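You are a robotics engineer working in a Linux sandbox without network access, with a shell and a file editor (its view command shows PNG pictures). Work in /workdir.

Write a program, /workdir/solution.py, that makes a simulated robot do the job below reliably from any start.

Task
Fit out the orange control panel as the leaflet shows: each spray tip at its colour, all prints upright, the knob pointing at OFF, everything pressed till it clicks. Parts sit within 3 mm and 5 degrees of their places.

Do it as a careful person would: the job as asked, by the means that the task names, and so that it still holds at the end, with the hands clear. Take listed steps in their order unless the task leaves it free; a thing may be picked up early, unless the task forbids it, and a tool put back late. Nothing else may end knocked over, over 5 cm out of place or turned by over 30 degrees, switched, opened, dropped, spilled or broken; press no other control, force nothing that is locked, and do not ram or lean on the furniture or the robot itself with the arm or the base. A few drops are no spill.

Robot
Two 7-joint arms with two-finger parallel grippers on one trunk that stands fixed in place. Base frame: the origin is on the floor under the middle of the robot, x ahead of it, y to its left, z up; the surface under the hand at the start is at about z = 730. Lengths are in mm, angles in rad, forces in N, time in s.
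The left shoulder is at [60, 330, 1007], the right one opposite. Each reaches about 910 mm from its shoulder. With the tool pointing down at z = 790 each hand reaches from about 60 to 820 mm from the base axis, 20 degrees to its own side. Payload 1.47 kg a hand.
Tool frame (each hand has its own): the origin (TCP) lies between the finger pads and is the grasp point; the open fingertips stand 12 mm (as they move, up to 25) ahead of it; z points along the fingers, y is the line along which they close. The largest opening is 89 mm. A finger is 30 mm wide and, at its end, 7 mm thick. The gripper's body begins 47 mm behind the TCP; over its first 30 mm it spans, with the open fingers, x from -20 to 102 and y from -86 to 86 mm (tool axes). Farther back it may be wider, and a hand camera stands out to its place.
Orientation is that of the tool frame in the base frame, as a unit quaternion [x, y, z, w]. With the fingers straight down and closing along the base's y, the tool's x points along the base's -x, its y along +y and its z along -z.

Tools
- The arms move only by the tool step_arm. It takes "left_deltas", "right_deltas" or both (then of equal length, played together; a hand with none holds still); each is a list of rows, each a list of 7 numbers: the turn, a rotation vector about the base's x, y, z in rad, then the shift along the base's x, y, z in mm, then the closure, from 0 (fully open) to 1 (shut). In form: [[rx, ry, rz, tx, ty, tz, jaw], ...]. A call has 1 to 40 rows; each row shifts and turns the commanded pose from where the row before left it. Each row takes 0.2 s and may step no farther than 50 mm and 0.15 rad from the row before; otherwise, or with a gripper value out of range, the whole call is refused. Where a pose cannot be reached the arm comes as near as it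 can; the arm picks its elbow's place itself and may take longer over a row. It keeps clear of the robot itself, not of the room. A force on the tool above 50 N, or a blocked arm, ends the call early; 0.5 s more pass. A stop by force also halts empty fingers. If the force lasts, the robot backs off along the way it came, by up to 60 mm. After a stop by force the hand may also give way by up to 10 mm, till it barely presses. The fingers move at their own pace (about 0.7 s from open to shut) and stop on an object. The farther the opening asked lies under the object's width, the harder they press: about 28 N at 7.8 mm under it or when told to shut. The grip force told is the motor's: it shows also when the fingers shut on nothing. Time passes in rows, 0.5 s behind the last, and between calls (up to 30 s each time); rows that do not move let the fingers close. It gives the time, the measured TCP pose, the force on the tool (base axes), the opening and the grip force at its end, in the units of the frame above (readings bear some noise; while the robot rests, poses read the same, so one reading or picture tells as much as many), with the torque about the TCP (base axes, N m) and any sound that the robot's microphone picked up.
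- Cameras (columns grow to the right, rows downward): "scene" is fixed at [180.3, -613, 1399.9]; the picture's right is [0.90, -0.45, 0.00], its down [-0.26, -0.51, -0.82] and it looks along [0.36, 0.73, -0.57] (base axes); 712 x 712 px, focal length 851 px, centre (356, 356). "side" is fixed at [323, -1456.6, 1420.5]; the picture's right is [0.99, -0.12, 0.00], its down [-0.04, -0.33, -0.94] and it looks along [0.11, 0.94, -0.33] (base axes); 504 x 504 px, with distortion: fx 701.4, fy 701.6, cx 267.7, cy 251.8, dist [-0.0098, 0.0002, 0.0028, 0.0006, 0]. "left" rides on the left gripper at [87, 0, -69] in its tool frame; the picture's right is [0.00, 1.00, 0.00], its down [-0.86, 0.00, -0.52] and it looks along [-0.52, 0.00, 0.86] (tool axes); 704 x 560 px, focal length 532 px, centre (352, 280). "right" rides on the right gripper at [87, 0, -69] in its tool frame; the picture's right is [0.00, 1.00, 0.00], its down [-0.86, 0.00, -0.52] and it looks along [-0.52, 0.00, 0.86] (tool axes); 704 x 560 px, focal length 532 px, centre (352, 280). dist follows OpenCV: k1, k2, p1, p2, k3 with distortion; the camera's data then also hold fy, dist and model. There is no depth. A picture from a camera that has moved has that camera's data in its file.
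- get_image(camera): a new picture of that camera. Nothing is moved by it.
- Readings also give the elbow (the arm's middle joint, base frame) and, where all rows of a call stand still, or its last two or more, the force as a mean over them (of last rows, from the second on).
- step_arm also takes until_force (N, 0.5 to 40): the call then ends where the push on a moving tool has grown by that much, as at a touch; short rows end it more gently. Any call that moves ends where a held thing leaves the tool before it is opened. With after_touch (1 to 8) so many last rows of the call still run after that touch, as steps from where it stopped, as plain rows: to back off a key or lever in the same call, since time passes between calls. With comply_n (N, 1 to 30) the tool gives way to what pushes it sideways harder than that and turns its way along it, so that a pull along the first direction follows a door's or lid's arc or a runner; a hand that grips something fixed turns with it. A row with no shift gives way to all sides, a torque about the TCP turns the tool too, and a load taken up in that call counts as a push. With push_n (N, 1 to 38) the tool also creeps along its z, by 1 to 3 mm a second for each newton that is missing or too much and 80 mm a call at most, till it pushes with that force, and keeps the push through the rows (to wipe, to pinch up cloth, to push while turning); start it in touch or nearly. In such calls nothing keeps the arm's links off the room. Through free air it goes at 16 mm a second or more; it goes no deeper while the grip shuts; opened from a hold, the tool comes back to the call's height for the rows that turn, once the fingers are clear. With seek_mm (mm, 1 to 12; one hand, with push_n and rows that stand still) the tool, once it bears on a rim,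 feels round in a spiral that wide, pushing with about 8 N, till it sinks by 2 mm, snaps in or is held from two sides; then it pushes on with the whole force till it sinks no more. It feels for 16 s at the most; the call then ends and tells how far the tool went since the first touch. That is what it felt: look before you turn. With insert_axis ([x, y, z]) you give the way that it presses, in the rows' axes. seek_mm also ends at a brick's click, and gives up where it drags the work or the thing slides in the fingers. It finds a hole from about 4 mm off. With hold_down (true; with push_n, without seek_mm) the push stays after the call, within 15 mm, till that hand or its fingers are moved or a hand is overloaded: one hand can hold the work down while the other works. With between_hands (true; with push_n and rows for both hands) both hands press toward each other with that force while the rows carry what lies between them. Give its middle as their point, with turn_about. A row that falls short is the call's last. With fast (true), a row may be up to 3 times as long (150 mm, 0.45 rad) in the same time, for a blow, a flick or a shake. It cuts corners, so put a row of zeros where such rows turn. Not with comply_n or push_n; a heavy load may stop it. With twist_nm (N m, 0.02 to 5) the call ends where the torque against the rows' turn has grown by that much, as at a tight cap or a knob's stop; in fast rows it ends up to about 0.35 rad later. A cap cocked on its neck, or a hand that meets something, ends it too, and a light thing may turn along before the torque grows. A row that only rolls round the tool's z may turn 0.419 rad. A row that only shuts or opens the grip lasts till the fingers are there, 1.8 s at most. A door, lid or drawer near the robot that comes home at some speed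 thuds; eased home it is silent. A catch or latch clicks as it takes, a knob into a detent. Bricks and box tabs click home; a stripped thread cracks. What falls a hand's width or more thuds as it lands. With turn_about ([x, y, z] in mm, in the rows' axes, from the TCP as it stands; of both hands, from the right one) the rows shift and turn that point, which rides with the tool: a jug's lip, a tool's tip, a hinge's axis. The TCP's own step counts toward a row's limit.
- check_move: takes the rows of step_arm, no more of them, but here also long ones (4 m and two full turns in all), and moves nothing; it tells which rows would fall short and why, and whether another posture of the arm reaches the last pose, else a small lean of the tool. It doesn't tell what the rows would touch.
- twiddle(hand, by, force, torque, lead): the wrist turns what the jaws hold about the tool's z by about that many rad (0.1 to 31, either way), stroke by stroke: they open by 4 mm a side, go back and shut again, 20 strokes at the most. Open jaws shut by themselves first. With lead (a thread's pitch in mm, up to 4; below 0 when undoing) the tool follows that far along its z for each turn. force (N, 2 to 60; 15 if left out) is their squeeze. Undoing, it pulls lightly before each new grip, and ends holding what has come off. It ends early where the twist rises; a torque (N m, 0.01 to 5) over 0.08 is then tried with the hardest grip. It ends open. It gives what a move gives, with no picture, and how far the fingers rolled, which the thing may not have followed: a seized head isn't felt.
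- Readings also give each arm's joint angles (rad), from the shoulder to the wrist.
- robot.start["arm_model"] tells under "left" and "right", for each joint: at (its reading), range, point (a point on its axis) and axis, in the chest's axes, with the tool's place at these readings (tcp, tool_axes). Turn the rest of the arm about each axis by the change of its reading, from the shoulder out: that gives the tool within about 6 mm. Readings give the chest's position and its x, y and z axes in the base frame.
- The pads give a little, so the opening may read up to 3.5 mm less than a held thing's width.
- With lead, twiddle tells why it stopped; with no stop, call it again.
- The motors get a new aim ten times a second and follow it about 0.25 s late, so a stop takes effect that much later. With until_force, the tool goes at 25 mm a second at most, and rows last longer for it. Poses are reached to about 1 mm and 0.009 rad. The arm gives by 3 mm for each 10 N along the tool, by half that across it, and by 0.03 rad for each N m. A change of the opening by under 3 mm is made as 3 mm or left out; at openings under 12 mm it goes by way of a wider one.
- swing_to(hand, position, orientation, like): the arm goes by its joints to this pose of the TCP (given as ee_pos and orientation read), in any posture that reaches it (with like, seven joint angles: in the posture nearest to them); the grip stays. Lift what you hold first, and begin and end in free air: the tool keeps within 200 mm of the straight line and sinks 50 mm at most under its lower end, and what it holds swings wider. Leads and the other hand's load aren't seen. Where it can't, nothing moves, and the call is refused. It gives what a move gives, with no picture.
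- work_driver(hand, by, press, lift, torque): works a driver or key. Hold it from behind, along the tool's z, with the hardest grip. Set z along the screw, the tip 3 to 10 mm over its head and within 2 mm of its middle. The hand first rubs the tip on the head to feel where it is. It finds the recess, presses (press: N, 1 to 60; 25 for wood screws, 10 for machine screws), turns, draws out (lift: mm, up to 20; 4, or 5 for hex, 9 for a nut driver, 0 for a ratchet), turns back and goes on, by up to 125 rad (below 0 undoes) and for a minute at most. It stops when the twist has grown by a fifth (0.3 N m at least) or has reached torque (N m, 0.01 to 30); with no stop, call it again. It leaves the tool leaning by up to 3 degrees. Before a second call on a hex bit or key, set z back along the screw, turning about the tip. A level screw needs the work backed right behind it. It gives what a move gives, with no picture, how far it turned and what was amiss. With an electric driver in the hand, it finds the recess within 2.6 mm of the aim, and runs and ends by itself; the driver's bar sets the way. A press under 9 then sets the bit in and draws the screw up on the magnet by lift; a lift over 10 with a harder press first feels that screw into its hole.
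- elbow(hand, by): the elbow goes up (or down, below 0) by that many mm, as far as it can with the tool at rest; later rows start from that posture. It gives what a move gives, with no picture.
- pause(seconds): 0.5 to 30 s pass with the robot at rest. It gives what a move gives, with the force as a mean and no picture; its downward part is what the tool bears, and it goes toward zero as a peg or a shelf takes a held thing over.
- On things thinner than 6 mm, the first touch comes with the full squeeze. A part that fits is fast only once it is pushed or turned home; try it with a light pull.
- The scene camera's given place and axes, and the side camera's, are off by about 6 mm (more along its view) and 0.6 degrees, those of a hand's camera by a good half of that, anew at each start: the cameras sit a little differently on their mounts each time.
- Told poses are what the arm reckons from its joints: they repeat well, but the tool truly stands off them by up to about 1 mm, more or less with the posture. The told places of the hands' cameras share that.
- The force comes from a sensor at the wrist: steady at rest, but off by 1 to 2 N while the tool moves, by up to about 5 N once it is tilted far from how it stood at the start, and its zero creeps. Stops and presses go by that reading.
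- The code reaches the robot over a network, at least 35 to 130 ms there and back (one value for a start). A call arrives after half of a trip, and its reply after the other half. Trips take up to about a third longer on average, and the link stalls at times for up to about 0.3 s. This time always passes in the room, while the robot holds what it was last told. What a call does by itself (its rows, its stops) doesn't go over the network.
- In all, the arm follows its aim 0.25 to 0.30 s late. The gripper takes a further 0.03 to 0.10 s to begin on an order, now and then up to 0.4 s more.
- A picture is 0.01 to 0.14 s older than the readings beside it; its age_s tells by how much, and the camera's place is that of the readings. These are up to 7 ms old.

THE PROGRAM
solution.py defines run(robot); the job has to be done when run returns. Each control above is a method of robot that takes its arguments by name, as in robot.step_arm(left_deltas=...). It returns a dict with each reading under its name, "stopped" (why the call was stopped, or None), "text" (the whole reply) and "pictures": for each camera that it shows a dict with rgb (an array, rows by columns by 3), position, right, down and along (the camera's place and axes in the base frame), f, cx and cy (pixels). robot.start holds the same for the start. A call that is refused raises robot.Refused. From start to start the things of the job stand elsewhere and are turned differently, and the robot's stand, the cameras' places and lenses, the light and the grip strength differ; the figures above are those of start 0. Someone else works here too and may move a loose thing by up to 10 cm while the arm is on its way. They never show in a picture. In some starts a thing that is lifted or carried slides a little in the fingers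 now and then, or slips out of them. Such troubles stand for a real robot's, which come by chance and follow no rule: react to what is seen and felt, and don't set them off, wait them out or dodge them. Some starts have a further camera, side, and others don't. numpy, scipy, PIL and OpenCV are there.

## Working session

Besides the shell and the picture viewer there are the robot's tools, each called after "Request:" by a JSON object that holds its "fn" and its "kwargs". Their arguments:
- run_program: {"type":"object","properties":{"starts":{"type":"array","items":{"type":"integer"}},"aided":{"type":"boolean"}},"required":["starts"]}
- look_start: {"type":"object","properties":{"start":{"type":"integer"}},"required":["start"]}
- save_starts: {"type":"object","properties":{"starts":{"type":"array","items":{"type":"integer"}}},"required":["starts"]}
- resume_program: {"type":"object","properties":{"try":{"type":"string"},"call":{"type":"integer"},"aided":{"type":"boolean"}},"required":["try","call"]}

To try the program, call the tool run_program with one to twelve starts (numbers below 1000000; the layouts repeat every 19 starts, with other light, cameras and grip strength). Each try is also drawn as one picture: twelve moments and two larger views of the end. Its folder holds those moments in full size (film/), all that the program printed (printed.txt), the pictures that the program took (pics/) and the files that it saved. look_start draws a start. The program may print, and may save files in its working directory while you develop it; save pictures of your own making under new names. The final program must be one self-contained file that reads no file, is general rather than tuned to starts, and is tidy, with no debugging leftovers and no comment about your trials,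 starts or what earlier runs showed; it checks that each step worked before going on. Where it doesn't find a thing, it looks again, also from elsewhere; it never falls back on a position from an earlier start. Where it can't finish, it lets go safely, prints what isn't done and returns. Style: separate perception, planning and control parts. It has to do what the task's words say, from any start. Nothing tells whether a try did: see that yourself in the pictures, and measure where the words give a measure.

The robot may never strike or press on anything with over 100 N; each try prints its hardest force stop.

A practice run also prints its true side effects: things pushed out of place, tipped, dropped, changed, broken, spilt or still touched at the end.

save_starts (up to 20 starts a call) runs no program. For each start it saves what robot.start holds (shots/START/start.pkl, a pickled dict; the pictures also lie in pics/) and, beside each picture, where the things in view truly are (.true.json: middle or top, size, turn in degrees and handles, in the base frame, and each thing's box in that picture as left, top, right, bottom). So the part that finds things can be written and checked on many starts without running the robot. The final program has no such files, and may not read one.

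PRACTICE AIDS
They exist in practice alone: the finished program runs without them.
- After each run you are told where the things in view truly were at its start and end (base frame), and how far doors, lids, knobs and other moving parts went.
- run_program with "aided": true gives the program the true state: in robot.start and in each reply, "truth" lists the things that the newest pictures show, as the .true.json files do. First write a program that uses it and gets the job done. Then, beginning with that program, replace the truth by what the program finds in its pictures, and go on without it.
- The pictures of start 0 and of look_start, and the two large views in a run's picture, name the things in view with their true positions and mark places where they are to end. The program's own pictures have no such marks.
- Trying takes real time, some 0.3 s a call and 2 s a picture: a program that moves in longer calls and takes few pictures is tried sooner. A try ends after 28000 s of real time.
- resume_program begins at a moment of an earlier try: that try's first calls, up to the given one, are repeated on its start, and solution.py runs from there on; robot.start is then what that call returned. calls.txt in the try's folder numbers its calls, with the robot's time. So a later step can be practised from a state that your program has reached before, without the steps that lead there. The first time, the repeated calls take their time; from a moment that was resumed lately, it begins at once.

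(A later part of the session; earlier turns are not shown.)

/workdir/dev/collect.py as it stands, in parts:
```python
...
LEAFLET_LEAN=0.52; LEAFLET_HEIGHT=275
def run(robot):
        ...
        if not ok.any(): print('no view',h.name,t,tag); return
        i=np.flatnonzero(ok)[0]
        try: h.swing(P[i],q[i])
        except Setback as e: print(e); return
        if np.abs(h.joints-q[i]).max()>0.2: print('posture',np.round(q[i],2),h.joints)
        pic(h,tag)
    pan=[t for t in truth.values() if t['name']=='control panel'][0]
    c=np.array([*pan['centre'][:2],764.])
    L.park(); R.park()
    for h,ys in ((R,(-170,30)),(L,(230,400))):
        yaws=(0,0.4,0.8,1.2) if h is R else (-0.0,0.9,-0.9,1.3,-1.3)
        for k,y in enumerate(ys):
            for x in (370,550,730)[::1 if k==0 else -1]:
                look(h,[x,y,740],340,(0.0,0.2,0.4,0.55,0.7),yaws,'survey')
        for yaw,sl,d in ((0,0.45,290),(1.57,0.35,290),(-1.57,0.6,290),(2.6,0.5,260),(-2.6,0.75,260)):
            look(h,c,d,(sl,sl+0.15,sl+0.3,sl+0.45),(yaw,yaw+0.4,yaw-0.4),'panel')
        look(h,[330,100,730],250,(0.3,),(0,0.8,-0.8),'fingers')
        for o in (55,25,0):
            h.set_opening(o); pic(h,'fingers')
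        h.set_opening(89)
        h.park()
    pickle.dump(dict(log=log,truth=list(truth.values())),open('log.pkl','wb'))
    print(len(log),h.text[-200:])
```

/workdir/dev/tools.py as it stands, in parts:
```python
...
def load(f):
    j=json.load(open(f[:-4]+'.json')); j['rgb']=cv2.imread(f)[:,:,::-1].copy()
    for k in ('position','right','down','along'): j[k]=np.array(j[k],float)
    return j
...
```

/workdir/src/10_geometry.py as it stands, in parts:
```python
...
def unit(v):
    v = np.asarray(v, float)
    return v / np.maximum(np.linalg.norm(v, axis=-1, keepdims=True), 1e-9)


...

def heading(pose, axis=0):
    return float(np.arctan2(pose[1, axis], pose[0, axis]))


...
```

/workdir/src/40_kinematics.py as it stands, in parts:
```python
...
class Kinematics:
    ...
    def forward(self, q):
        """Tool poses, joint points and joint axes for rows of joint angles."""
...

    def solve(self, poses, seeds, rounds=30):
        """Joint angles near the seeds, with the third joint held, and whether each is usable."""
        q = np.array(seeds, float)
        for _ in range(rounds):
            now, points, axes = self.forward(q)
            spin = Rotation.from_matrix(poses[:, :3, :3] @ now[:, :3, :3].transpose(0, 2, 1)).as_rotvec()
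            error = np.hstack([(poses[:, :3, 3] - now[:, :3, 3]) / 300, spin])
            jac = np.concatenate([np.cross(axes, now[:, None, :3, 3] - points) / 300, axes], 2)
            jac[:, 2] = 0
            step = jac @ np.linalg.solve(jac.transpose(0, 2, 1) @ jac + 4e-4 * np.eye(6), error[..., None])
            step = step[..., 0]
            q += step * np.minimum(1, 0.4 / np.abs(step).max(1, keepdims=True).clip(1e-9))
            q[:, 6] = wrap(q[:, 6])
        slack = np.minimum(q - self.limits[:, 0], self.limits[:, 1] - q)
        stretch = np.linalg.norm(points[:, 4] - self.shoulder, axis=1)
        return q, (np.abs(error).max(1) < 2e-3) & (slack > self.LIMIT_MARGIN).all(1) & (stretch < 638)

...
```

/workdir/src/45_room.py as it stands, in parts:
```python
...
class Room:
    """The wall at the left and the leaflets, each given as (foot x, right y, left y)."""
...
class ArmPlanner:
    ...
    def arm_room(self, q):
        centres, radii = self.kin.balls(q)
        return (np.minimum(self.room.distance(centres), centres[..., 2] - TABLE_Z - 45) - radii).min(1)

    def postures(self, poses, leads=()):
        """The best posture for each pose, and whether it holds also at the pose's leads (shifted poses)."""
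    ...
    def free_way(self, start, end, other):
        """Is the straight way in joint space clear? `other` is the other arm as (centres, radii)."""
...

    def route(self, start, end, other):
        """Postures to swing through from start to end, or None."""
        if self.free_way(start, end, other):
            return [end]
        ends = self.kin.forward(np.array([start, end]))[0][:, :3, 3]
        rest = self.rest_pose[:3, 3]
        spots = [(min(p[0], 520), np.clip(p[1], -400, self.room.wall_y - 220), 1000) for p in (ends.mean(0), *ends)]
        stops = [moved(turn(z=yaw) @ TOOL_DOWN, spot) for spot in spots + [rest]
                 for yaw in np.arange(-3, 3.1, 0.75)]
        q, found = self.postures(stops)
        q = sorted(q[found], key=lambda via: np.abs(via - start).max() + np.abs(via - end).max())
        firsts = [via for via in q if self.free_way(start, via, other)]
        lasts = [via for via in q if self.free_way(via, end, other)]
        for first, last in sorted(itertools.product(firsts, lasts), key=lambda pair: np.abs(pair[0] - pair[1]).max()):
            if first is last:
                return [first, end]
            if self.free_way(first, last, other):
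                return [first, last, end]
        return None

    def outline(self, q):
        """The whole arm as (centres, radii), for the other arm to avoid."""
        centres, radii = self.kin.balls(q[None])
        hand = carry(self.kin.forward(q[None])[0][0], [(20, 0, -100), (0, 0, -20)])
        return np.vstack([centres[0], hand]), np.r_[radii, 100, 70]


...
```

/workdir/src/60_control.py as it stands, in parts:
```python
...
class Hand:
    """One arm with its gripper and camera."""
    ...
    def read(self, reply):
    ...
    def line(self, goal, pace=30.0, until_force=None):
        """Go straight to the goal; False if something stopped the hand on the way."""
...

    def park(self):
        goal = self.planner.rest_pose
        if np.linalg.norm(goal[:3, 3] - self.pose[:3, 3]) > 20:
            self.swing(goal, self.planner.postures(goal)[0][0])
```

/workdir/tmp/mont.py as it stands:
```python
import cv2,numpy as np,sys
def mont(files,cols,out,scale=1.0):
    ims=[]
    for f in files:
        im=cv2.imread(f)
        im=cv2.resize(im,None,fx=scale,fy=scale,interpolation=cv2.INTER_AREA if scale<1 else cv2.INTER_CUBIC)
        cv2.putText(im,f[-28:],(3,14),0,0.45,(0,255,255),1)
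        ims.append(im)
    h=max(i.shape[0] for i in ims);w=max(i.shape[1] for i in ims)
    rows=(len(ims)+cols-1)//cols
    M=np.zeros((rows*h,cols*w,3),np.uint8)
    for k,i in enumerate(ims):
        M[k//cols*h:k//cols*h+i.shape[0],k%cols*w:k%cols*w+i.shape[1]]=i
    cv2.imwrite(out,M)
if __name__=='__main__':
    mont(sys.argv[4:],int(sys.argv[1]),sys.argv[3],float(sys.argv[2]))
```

View /workdir/start0/pics/000_scene.png

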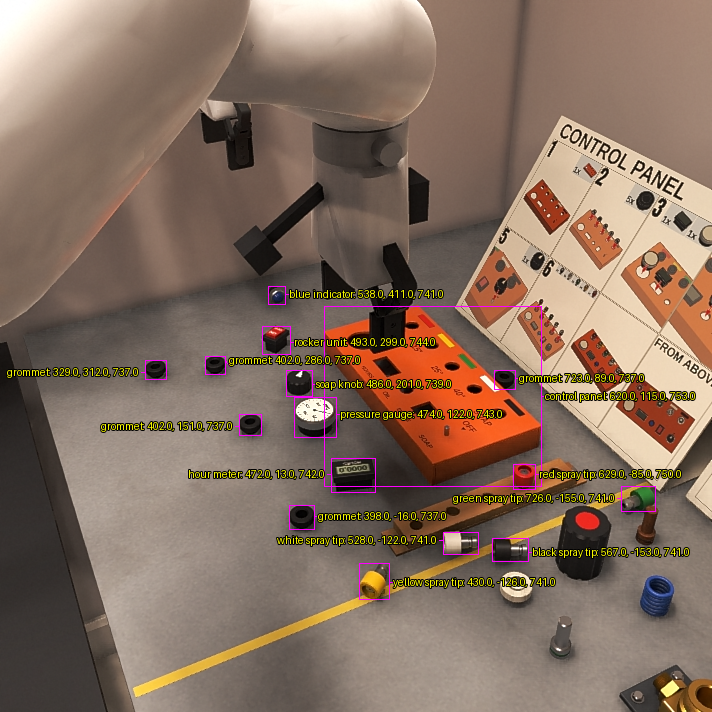

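```bash
cd /workdir; cat > tmp/dbg.py <<'EOF'
import pickle,sys,numpy as np,time
src=''.join(open('src/'+f).read() for f in ['10_geometry.py','40_kinematics.py','45_room.py','60_control.py'])
exec(src); LEAFLET_LEAN=0.52; LEAFLET_HEIGHT=275
class Rb: pass
np.set_printoptions(precision=2,suppress=True,linewidth=160)
for s in (15,):
    rb=Rb(); rb.start=pickle.load(open(f'shots/{s}/start.pkl','rb'))
    print(rb.start['arm_model']['left'])
    room=Room()
    L=Hand(rb,'left',room); R=Hand(rb,'right',room)
    qe=L.planner.postures(L.planner.rest_pose)[0][0]
    q=np.linspace(L.joints,qe,12)
    P,pts,ax=L.kin.forward(q)
    for i in range(12): print(q[i],P[i,:3,3],P[i,:3,2],pts[i,3],L.planner.arm_room(q[i:i+1]))
EOF
python tmp/dbg.py; python tmp/mont.py 2 0.8 tmp/m1.jpg shots/15/pics/000_scene.png shots/15/pics/000_side.png shots/16/pics/000_scene.png; ls shots/15/pics shots/16/pics
```

```text
{'at': [1.22016, 1.15401, -2.00469, 1.95739, 1.00775, 1.7764, 2.25252], 'range': [[-3.05433, 3.05433], [-2.02458, 2.05949], [-3.05433, 3.05433], [-0.05236, 3.15905], [-3.05433, 3.05433], [-1.65806, 3.10669], [-3.05433, 3.05433]], 'point': [[60.0, 330.0, 0.0], [60.0, 330.0, 0.0], [152.0, 78.4, 118.6], [193.7, 103.1, 138.8], [450.7, 315.7, 248.7], [450.7, 315.7, 248.7], [498.2, 374.9, 151.7]], 'axis': [[0.0, 0.0, -1.0], [0.9391, 0.3435, 0.0], [-0.3141, 0.8588, -0.4048], [-0.5209, 0.2005, 0.8297], [-0.6167, -0.7605, -0.2034], [-0.7771, 0.6293, 0.0032], [0.003, -0.0014, 1.0]], 'slides': [False, False, False, False, False, False, False], 'tcp': [497.7, 375.1, 1.9], 'tool_axes': [[-1.0, -0.0011, 0.003], [-0.0011, 1.0, 0.0014], [-0.003, 0.0014, -1.0]]}
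[ 1.22  1.15 -2.    1.96  1.01  1.78  2.25] [ 497.74  375.16 1009.06] [-0.  0. -1.] [ 193.93  103.13 1145.82] [60.26]
[ 1.07  0.98 -1.79  2.    0.94  1.75  2.2 ] [471.04 408.4  944.73] [-0.15 -0.19 -0.97] [ 218.5   145.98 1179.35] [-20.52]
[ 0.93  0.81 -1.58  2.03  0.87  1.72  2.15] [442.7  411.53 898.08] [-0.24 -0.37 -0.9 ] [ 229.5   192.2  1209.41] [-69.07]
[ 0.78  0.64 -1.36  2.07  0.8   1.69  2.1 ] [420.28 394.55 873.65] [-0.29 -0.52 -0.8 ] [ 226.51  237.97 1236.12] [-88.71]
[ 0.63  0.46 -1.15  2.11  0.73  1.67  2.05] [405.82 368.39 871.63] [-0.33 -0.62 -0.71] [ 209.95  279.7  1259.33] [-88.89]
[ 0.48  0.29 -0.93  2.15  0.66  1.64  1.99] [397.3  341.89 888.42] [-0.34 -0.67 -0.66] [ 181.    314.05 1278.62] [-86.53]
[ 0.34  0.12 -0.72  2.19  0.59  1.61  1.94] [390.95 320.3  917.97] [-0.35 -0.68 -0.65] [ 141.71  338.04 1293.21] [-76.96]
[ 0.19 -0.05 -0.51  2.23  0.52  1.58  1.89] [383.51 305.4  953.23] [-0.33 -0.64 -0.69] [  94.97  349.18 1302.04] [-62.22]
[ 0.04 -0.22 -0.29  2.27  0.45  1.55  1.84] [373.58 296.72 987.71] [-0.28 -0.56 -0.78] [  44.58  345.79 1303.87] [-41.42]
[-0.1  -0.4  -0.08  2.31  0.38  1.53  1.79] [ 361.81  293.14 1016.61] [-0.2  -0.43 -0.88] [  -4.94  327.34 1297.47] [-11.89]
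[-0.25 -0.57  0.14  2.35  0.31  1.5   1.73] [ 350.02  294.09 1037.44] [-0.1  -0.24 -0.96] [ -48.67  294.8  1281.83] [28.82]
[-0.4  -0.74  0.35  2.39  0.24  1.47  1.68] [ 340.  300. 1050.] [-0. -0. -1.] [ -81.87  250.84 1256.35] [80.82]
shots/15/pics:
000_left.json
000_left.png
000_left.true.json
000_right.json
000_right.png
000_right.true.json
000_scene.json
000_scene.png
000_scene.true.json
000_side.json
000_side.png
000_side.true.json

shots/16/pics:
000_left.json
000_left.png
000_left.true.json
000_right.json
000_right.png
000_right.true.json
000_scene.json
000_scene.png
000_scene.true.json
000_side.json
000_side.png
000_side.true.json
```

```bash
cd /workdir; python - <<'EOF'
s=open('src/45_room.py').read()
old=s[s.index('    def route(self, start, end, other):'):s.index('        ends = self.kin.forward(np.array([start, end]))')]
new='''    def straightened(self, start, end, legs):
        """Postures from start to end whose tool keeps near the straight line, or None."""
        guesses = np.linspace(start, end, legs + 1)
        poses = self.kin.forward(guesses)[0]
        for pose, share in zip(poses[1:-1], np.arange(1, legs) / legs):
            wanted = poses[0] * (1 - share) + poses[-1] * share
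            pose[:3, :3] = swing_onto(pose[:3, 2], wanted[:3, 2]) @ pose[:3, :3]
            pose[:3, 3] = wanted[:3, 3]
        q, good = self.kin.solve(poses[1:-1], guesses[1:-1])
        return [*q, end] if good.all() else None

    def route(self, start, end, other):
        """Postures to swing through from start to end, or None."""
        if self.free_way(start, end, other):
            return [end]
        for legs in (2, 4):
            stops = self.straightened(start, end, legs)
            if stops and all(self.free_way(a, b, other) for a, b in zip([start] + stops, stops)):
                return stops
'''
s=s.replace(old,new)
open('src/45_room.py','w').write(s)
s=open('src/10_geometry.py').read()
s=s.replace('''def heading(pose''','''def swing_onto(a, b):
    """The least rotation that takes direction a to direction b."""
    a, b = unit(a), unit(b)
    axis = np.cross(a, b)
    return Rotation.from_rotvec(unit(axis) * np.arctan2(np.linalg.norm(axis), a @ b)).as_matrix()


def heading(pose''')
open('src/10_geometry.py','w').write(s)
EOF
cat > tmp/dbg.py <<'EOF'
import pickle,sys,numpy as np,time
src=''.join(open('src/'+f).read() for f in ['10_geometry.py','40_kinematics.py','45_room.py','60_control.py'])
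exec(src); LEAFLET_LEAN=0.52; LEAFLET_HEIGHT=275
class Rb: pass
np.set_printoptions(precision=2,suppress=True,linewidth=160)
for s in (5,15,16):
    rb=Rb(); rb.start=pickle.load(open(f'shots/{s}/start.pkl','rb'))
    room=Room()
    L=Hand(rb,'left',room); R=Hand(rb,'right',room)
    for h,o in ((L,R),(R,L)):
        q,ok=h.planner.postures(h.planner.rest_pose)
        t=time.time()
        r=h.planner.route(h.joints,q[0],o.planner.outline(o.joints))
        print('   ',h.name,ok,q[0],None if r is None else np.array(r),round(time.time()-t,2))
EOF
python tmp/dbg.py
sed -i 's/L.park(); R.park()/R.park(); L.park()/' dev/collect.py
cat src/10_geometry.py src/40_kinematics.py src/45_room.py src/60_control.py dev/collect.py > solution.py
```

```text
    left [ True] [-0.4  -0.74  0.35  2.39  0.23  1.47  1.68] [[ 0.47 -0.33 -0.27  2.25 -0.09  1.2  -1.65]
 [ 0.23 -0.44 -0.06  2.31 -0.03  1.27 -0.49]
 [-0.05 -0.57  0.14  2.36  0.08  1.35  0.63]
 [-0.4  -0.74  0.35  2.39  0.23  1.47  1.68]] 0.04
    right [ True] [-0.25 -0.66  0.    2.38  0.    1.42  1.6 ] [[-0.25 -0.66  0.    2.38  0.    1.42  1.6 ]] 0.0
    left [ True] [-0.4  -0.74  0.35  2.39  0.24  1.47  1.68] None 0.25
    right [ True] [-0.25 -0.66  0.    2.38 -0.    1.42  1.6 ] [[-0.25 -0.66  0.    2.38 -0.    1.42  1.6 ]] 0.0
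    left [ True] [-0.4  -0.74  0.35  2.39  0.24  1.47  1.68] None 0.22
    right [ True] [-0.24 -0.66  0.    2.38  0.    1.42  1.6 ] [[-0.24 -0.66  0.    2.38  0.    1.42  1.6 ]] 0.0
```

```bash
cd /workdir; cat > tmp/dbg.py <<'EOF'
import pickle,sys,numpy as np,time
src=''.join(open('src/'+f).read() for f in ['10_geometry.py','40_kinematics.py','45_room.py','60_control.py'])
exec(src); LEAFLET_LEAN=0.52; LEAFLET_HEIGHT=275
class Rb: pass
np.set_printoptions(precision=2,suppress=True,linewidth=160)
for s in (15,):
    rb=Rb(); rb.start=pickle.load(open(f'shots/{s}/start.pkl','rb'))
    room=Room()
    L=Hand(rb,'left',room); R=Hand(rb,'right',room)
    qe=L.planner.postures(L.planner.rest_pose)[0][0]
    for legs in (2,4,8):
        st=L.planner.straightened(L.joints,qe,legs)
        print(legs,st is None)
        if st:
            q=np.array([L.joints]+st); P,pts,ax=L.kin.forward(q)
            for i in range(len(q)): print(q[i],P[i,:3,3],P[i,:3,2],pts[i,3],L.planner.arm_room(q[i:i+1]), i+1<len(q) and L.planner.free_way(q[i],q[i+1],R.planner.outline(R.joints)))
EOF
python tmp/dbg.py
```

```text
2 True
4 True
8 True
```

```bash
cd /workdir; python - <<'EOF'
s=open('src/40_kinematics.py').read()
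s=s.replace('''    def solve(self, poses, seeds, rounds=30):
        """Joint angles near the seeds, with the third joint held, and whether each is usable."""''','''    def solve(self, poses, seeds, rounds=30, keep_swivel=True):
        """Joint angles near the seeds, and whether each is usable. The third joint sets the elbow's swivel."""''')
s=s.replace("            jac[:, 2] = 0\n","            jac[:, 2] *= not keep_swivel\n")
open('src/40_kinematics.py','w').write(s)
s=open('src/45_room.py').read()
s=s.replace("q, good = self.kin.solve(poses[1:-1], guesses[1:-1])","q, good = self.kin.solve(poses[1:-1], guesses[1:-1], keep_swivel=False)")
open('src/45_room.py','w').write(s)
EOF
python tmp/dbg.py
```

```text
2 True
4 True
8 True
```

```bash
cd /workdir; cat >> tmp/dbg.py <<'EOF'
    g=np.linspace(L.joints,qe,9); P=L.kin.forward(g)[0]
    for pose, share in zip(P[1:-1], np.arange(1, 8) / 8):
        wanted = P[0] * (1 - share) + P[-1] * share
        pose[:3, :3] = swing_onto(pose[:3, 2], wanted[:3, 2]) @ pose[:3, :3]
        pose[:3, 3] = wanted[:3, 3]
    q,good=L.kin.solve(P[1:-1],g[1:-1],keep_swivel=False)
    print(q,good); print(L.kin.forward(q)[0][:,:3,3]-P[1:-1,:3,3])
    print(np.linalg.norm(L.kin.forward(q)[1][:,4]-L.kin.shoulder,axis=1))
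EOF
python tmp/dbg.py; sed -n 58,80p src/40_kinematics.py
```

```text
2 True
4 True
8 True
[[ 1.38  1.02 -2.01  2.03  0.88  1.66  2.35]
 [ 1.59  0.84 -2.06  2.11  0.71  1.53  2.4 ]
 [ 0.82 -0.47 -0.72  2.2  -0.31  1.32 -3.13]
 [ 0.53 -0.46 -0.45  2.25 -0.2   1.31  2.83]
 [ 0.25 -0.49 -0.2   2.3  -0.1   1.33  2.48]
 [ 0.02 -0.55  0.01  2.33  0.    1.35  2.17]
 [-0.21 -0.63  0.21  2.36  0.12  1.4   1.89]] [ True  True False False  True  True  True]
[[ 0. -0. -0.]
 [ 0.  0.  0.]
 [-0. -0.  0.]
 [-0.  0.  0.]
 [-0. -0.  0.]
 [-0.  0.  0.]
 [-0.  0. -0.]]
[446.39 428.22 405.21 392.16 380.69 370.89 363.01]
            rot = rot @ (np.eye(3) + np.sin(angle) * skew + (1 - np.cos(angle)) * (skew @ skew))
            offset = points[-1] - rot @ self.points[i]
        poses = np.tile(np.eye(4), (len(q), 1, 1))
        poses[:, :3, :3] = rot @ self.tool[:3, :3]
        poses[:, :3, 3] = rot @ self.tool[:3, 3] + offset
        return poses, np.stack(points, 1), np.stack(axes, 1)

    def solve(self, poses, seeds, rounds=30, keep_swivel=True):
        """Joint angles near the seeds, and whether each is usable. The third joint sets the elbow's swivel."""
        q = np.array(seeds, float)
        for _ in range(rounds):
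            now, points, axes = self.forward(q)
            spin = Rotation.from_matrix(poses[:, :3, :3] @ now[:, :3, :3].transpose(0, 2, 1)).as_rotvec()
            error = np.hstack([(poses[:, :3, 3] - now[:, :3, 3]) / 300, spin])
            jac = np.concatenate([np.cross(axes, now[:, None, :3, 3] - points) / 300, axes], 2)
            jac[:, 2] *= not keep_swivel
            step = jac @ np.linalg.solve(jac.transpose(0, 2, 1) @ jac + 4e-4 * np.eye(6), error[..., None])
            step = step[..., 0]
            q += step * np.minimum(1, 0.4 / np.abs(step).max(1, keepdims=True).clip(1e-9))
            q[:, 6] = wrap(q[:, 6])
        slack = np.minimum(q - self.limits[:, 0], self.limits[:, 1] - q)
        stretch = np.linalg.norm(points[:, 4] - self.shoulder, axis=1)
        return q, (np.abs(error).max(1) < 2e-3) & (slack > self.LIMIT_MARGIN).all(1) & (stretch < 638)
```

```bash
cd /workdir; python - <<'EOF'
s=open('src/60_control.py').read()
s=s.replace('''    def park(self):
''','''    def raise_elbow(self):
        """An elbow that is folded inward goes up, once the wrist has been rolled away from its limit."""
        if abs(self.joints[2]) > 1.5:
            roll = self.joints - [0, 0, 0, 0, 0, 0, 1.3 * np.sign(self.joints[6])]
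            self.line(self.kin.forward(roll[None])[0][0])
            self.read(self.robot.elbow(hand=self.name, by=200))

    def park(self):
''')
open('src/60_control.py','w').write(s)
s=open('dev/collect.py').read()
s=s.replace("R.park(); L.park()","R.park(); L.raise_elbow(); print(L.joints,L.text[:300]); L.park()")
open('dev/collect.py','w').write(s)
EOF
cat src/10_geometry.py src/40_kinematics.py src/45_room.py src/60_control.py dev/collect.py > solution.py
```

```text
(no output)
```

Request:
{"fn": "run_program", "kwargs": {"starts": [15], "aided": true}}

```text
start 15: the program ran to its end; ended at 143 s after 91 calls; force stops 0; side effects: none; picture: runs/008_start15/film.png
truly, at the start (base frame, mm): control panel middle [652.0, 144.0, 753.0], turned -88.0 degrees; grommet middle [458.0, -26.0, 737.0], turned -104.0 degrees; red spray tip middle [654.0, -120.0, 741.0], turned 27.0 degrees; grommet middle [397.0, 398.0, 737.0], turned -7.0 degrees; yellow spray tip middle [497.0, -204.0, 741.0], turned -68.0 degrees; grommet middle [485.0, 258.0, 737.0], turned 98.0 degrees; green spray tip middle [722.0, -39.0, 741.0], turned -120.0 degrees; grommet middle [648.0, 338.0, 737.0], turned -70.0 degrees; white spray tip middle [541.0, -85.0, 750.0], turned -90.0 degrees; grommet middle [407.0, 303.0, 737.0], turned 128.0 degrees; black spray tip middle [593.0, -54.0, 741.0], turned 173.0 degrees; pressure gauge middle [447.0, 123.0, 743.0], turned 166.0 degrees; hour meter middle [408.0, 46.0, 742.0], turned 153.0 degrees; blue indicator middle [586.0, 419.0, 741.0], turned -136.0 degrees; rocker unit middle [519.0, 320.0, 744.0], turned -133.0 degrees; soap knob middle [510.0, 26.0, 739.0], turned -90.0 degrees
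truly, at the end (base frame, mm): control panel middle [652.0, 144.0, 753.0], turned -88.0 degrees; grommet middle [458.0, -26.0, 737.0], turned -104.0 degrees; red spray tip middle [654.0, -120.0, 741.0], turned 27.0 degrees; grommet middle [397.0, 398.0, 737.0], turned -7.0 degrees; yellow spray tip middle [497.0, -204.0, 741.0], turned -68.0 degrees; grommet middle [485.0, 258.0, 737.0], turned 98.0 degrees; green spray tip middle [722.0, -39.0, 741.0], turned -120.0 degrees; white spray tip middle [541.0, -85.0, 750.0], turned -90.0 degrees; grommet middle [407.0, 303.0, 737.0], turned 128.0 degrees; black spray tip middle [593.0, -54.0, 741.0], turned 173.0 degrees; pressure gauge middle [447.0, 123.0, 743.0], turned 166.0 degrees; hour meter middle [408.0, 46.0, 742.0], turned 153.0 degrees; blue indicator middle [586.0, 419.0, 741.0], turned -136.0 degrees; rocker unit middle [519.0, 320.0, 744.0], turned -133.0 degrees; soap knob middle [510.0, 26.0, 739.0], turned -90.0 degrees; new piston middle [545.0, -265.0, 752.0], turned -90.0 degrees
[ 2.841  0.124 -2.955  2.053  0.024  1.213  1.723] time: 10.9
left_ee_pos: [497.5, 375.3, 1009.1]
left_orientation: [0.603, 0.798, -0.001, -0.001]
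left_wrist_force: [0.0, 0.1, -0.3]
left_torque: [-0.01, 0.0, 0.0]
left_opening: 88.8
left_gripper_force: 0.0
left_joint angles: [2.841, 0.124, -2.955, 2.053, 0.024, 1.213, 1.723]
left_elbow: [77.0, 324.9,
no view right [652. 144. 764.] panel
no view right [652. 144. 764.] panel
no view right [652. 144. 764.] panel
27 joint angles: [-0.265, -0.656, 0.012, 2.377, 0.01, 1.422, 1.588]
right_elbow: [-71.9, -292.9, 1271.1]
chest position: [0.2, 0.0, 1007.0]
chest axes: [[1.0, 0.0, 0.0], [0.0, 1.0, 0.0], [0.0, 0.0, 1.0]]
```

```bash
cd /workdir; cat > tmp/sv.py <<'EOF'
import pickle,sys,numpy as np,cv2
D=pickle.load(open(sys.argv[1]+'/log.pkl','rb'))
ims=[cv2.resize(l['pic']['rgb'][:,:,::-1],None,fx=0.5,fy=0.5,interpolation=cv2.INTER_AREA) for l in D['log'] if l['tag'] in sys.argv[2].split(',')]
while len(ims)%5: ims.append(0*ims[0])
cv2.imwrite('tmp/m1.jpg',np.vstack([np.hstack(ims[i:i+5]) for i in range(0,len(ims),5)]))
print({k:v for k,v in D['log'][0]['pic'].items() if k!='rgb'}); print(D['truth'][0])
EOF
python tmp/sv.py runs/008_start15 survey,panel
```

```text
{'position': array([ 346. , -232.7, 1072.5]), 'right': array([-0.9334,  0.3588, -0.0017]), 'down': array([0.3514, 0.9149, 0.199 ]), 'along': array([ 0.0729,  0.1851, -0.98  ]), 'f': 531.8, 'cx': 352.0, 'cy': 280.0, 'age_s': 0.035}
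{'name': 'control panel', 'centre': [652.0, 144.0, 753.0], 'size': [290.0, 144.0, 46.0], 'yaw': -88.0, 'tilt': 0, 'foot_top_z': [730.0, 776.0]}
```

View /workdir/tmp/m1.jpg

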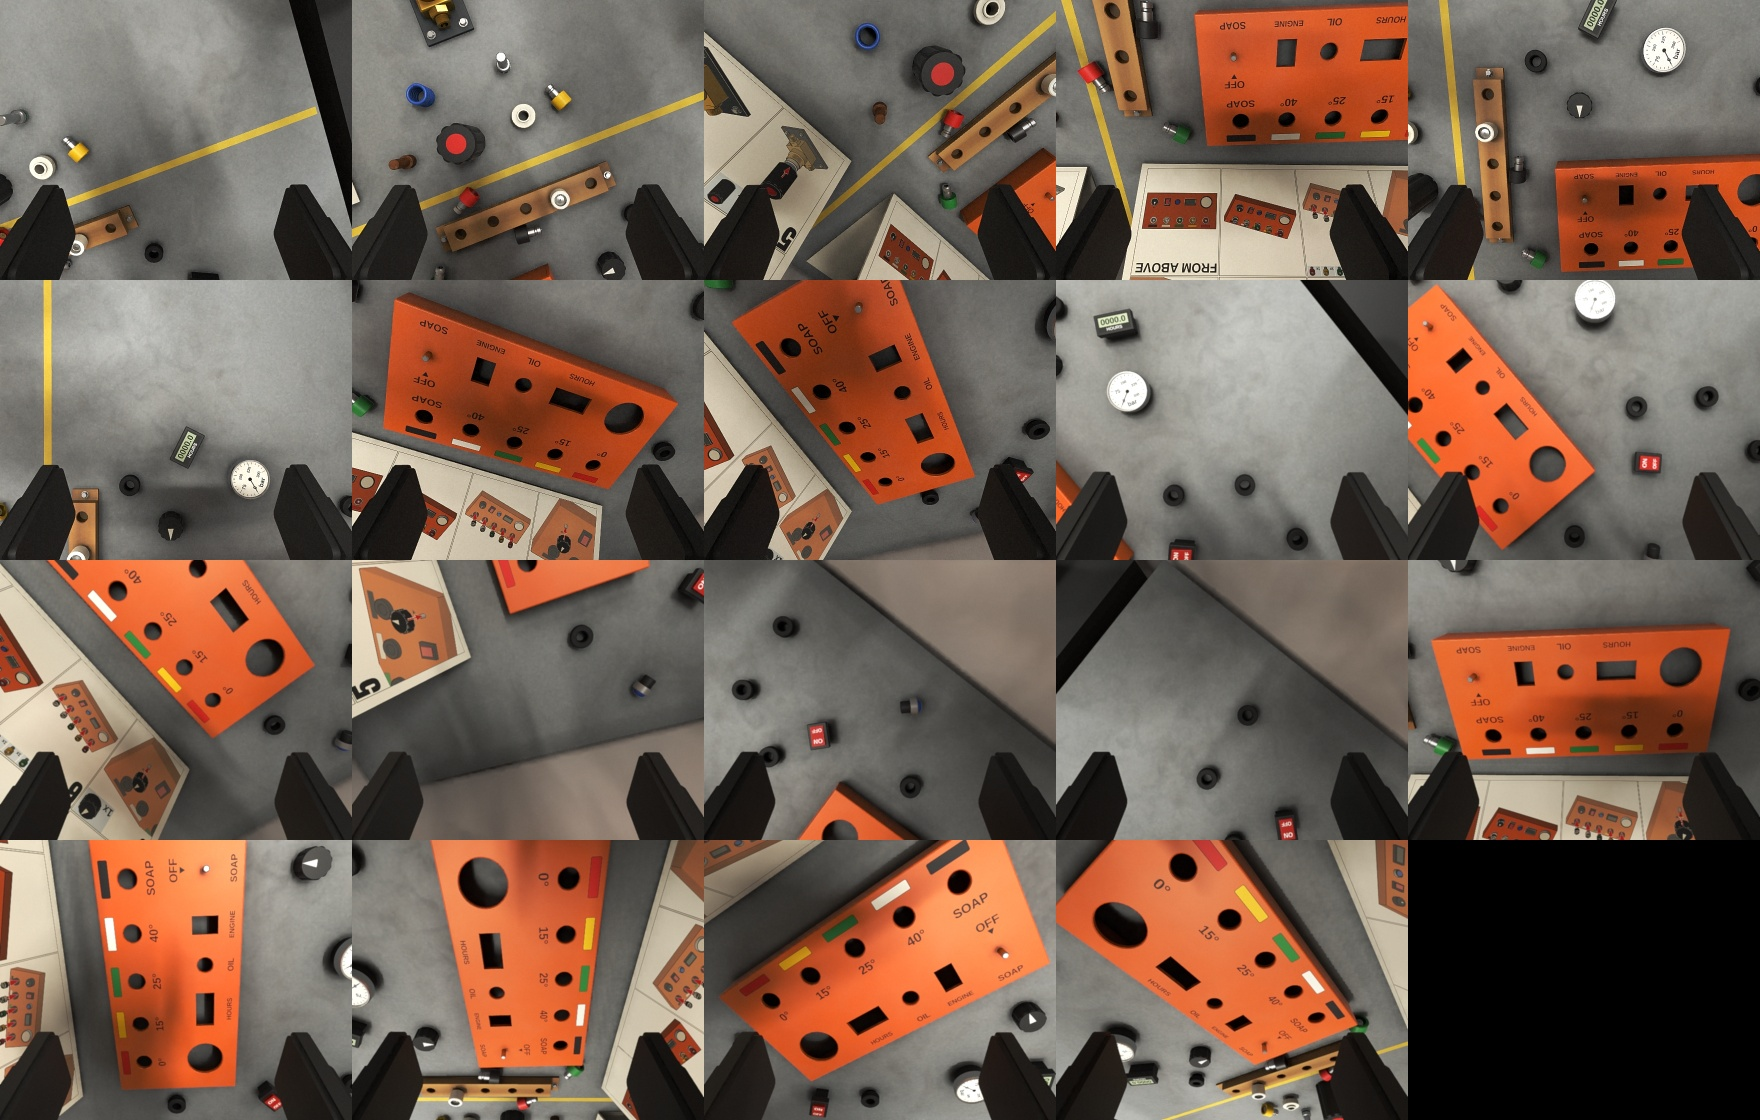

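```bash
cd /workdir; sed -i 's/ print(L.joints,L.text\[:300\]);//; s/    print(len(log),h.text\[-200:\])//; s/print(.no view.,h.name,t,tag); //' dev/collect.py; cat src/10_geometry.py src/40_kinematics.py src/45_room.py src/60_control.py dev/collect.py > solution.py; df -h /workdir | tail -1; du -sh runs/008_start15
```

```text
/dev/vda        252G  1.6G   80G   2% /
49M	runs/008_start15
```

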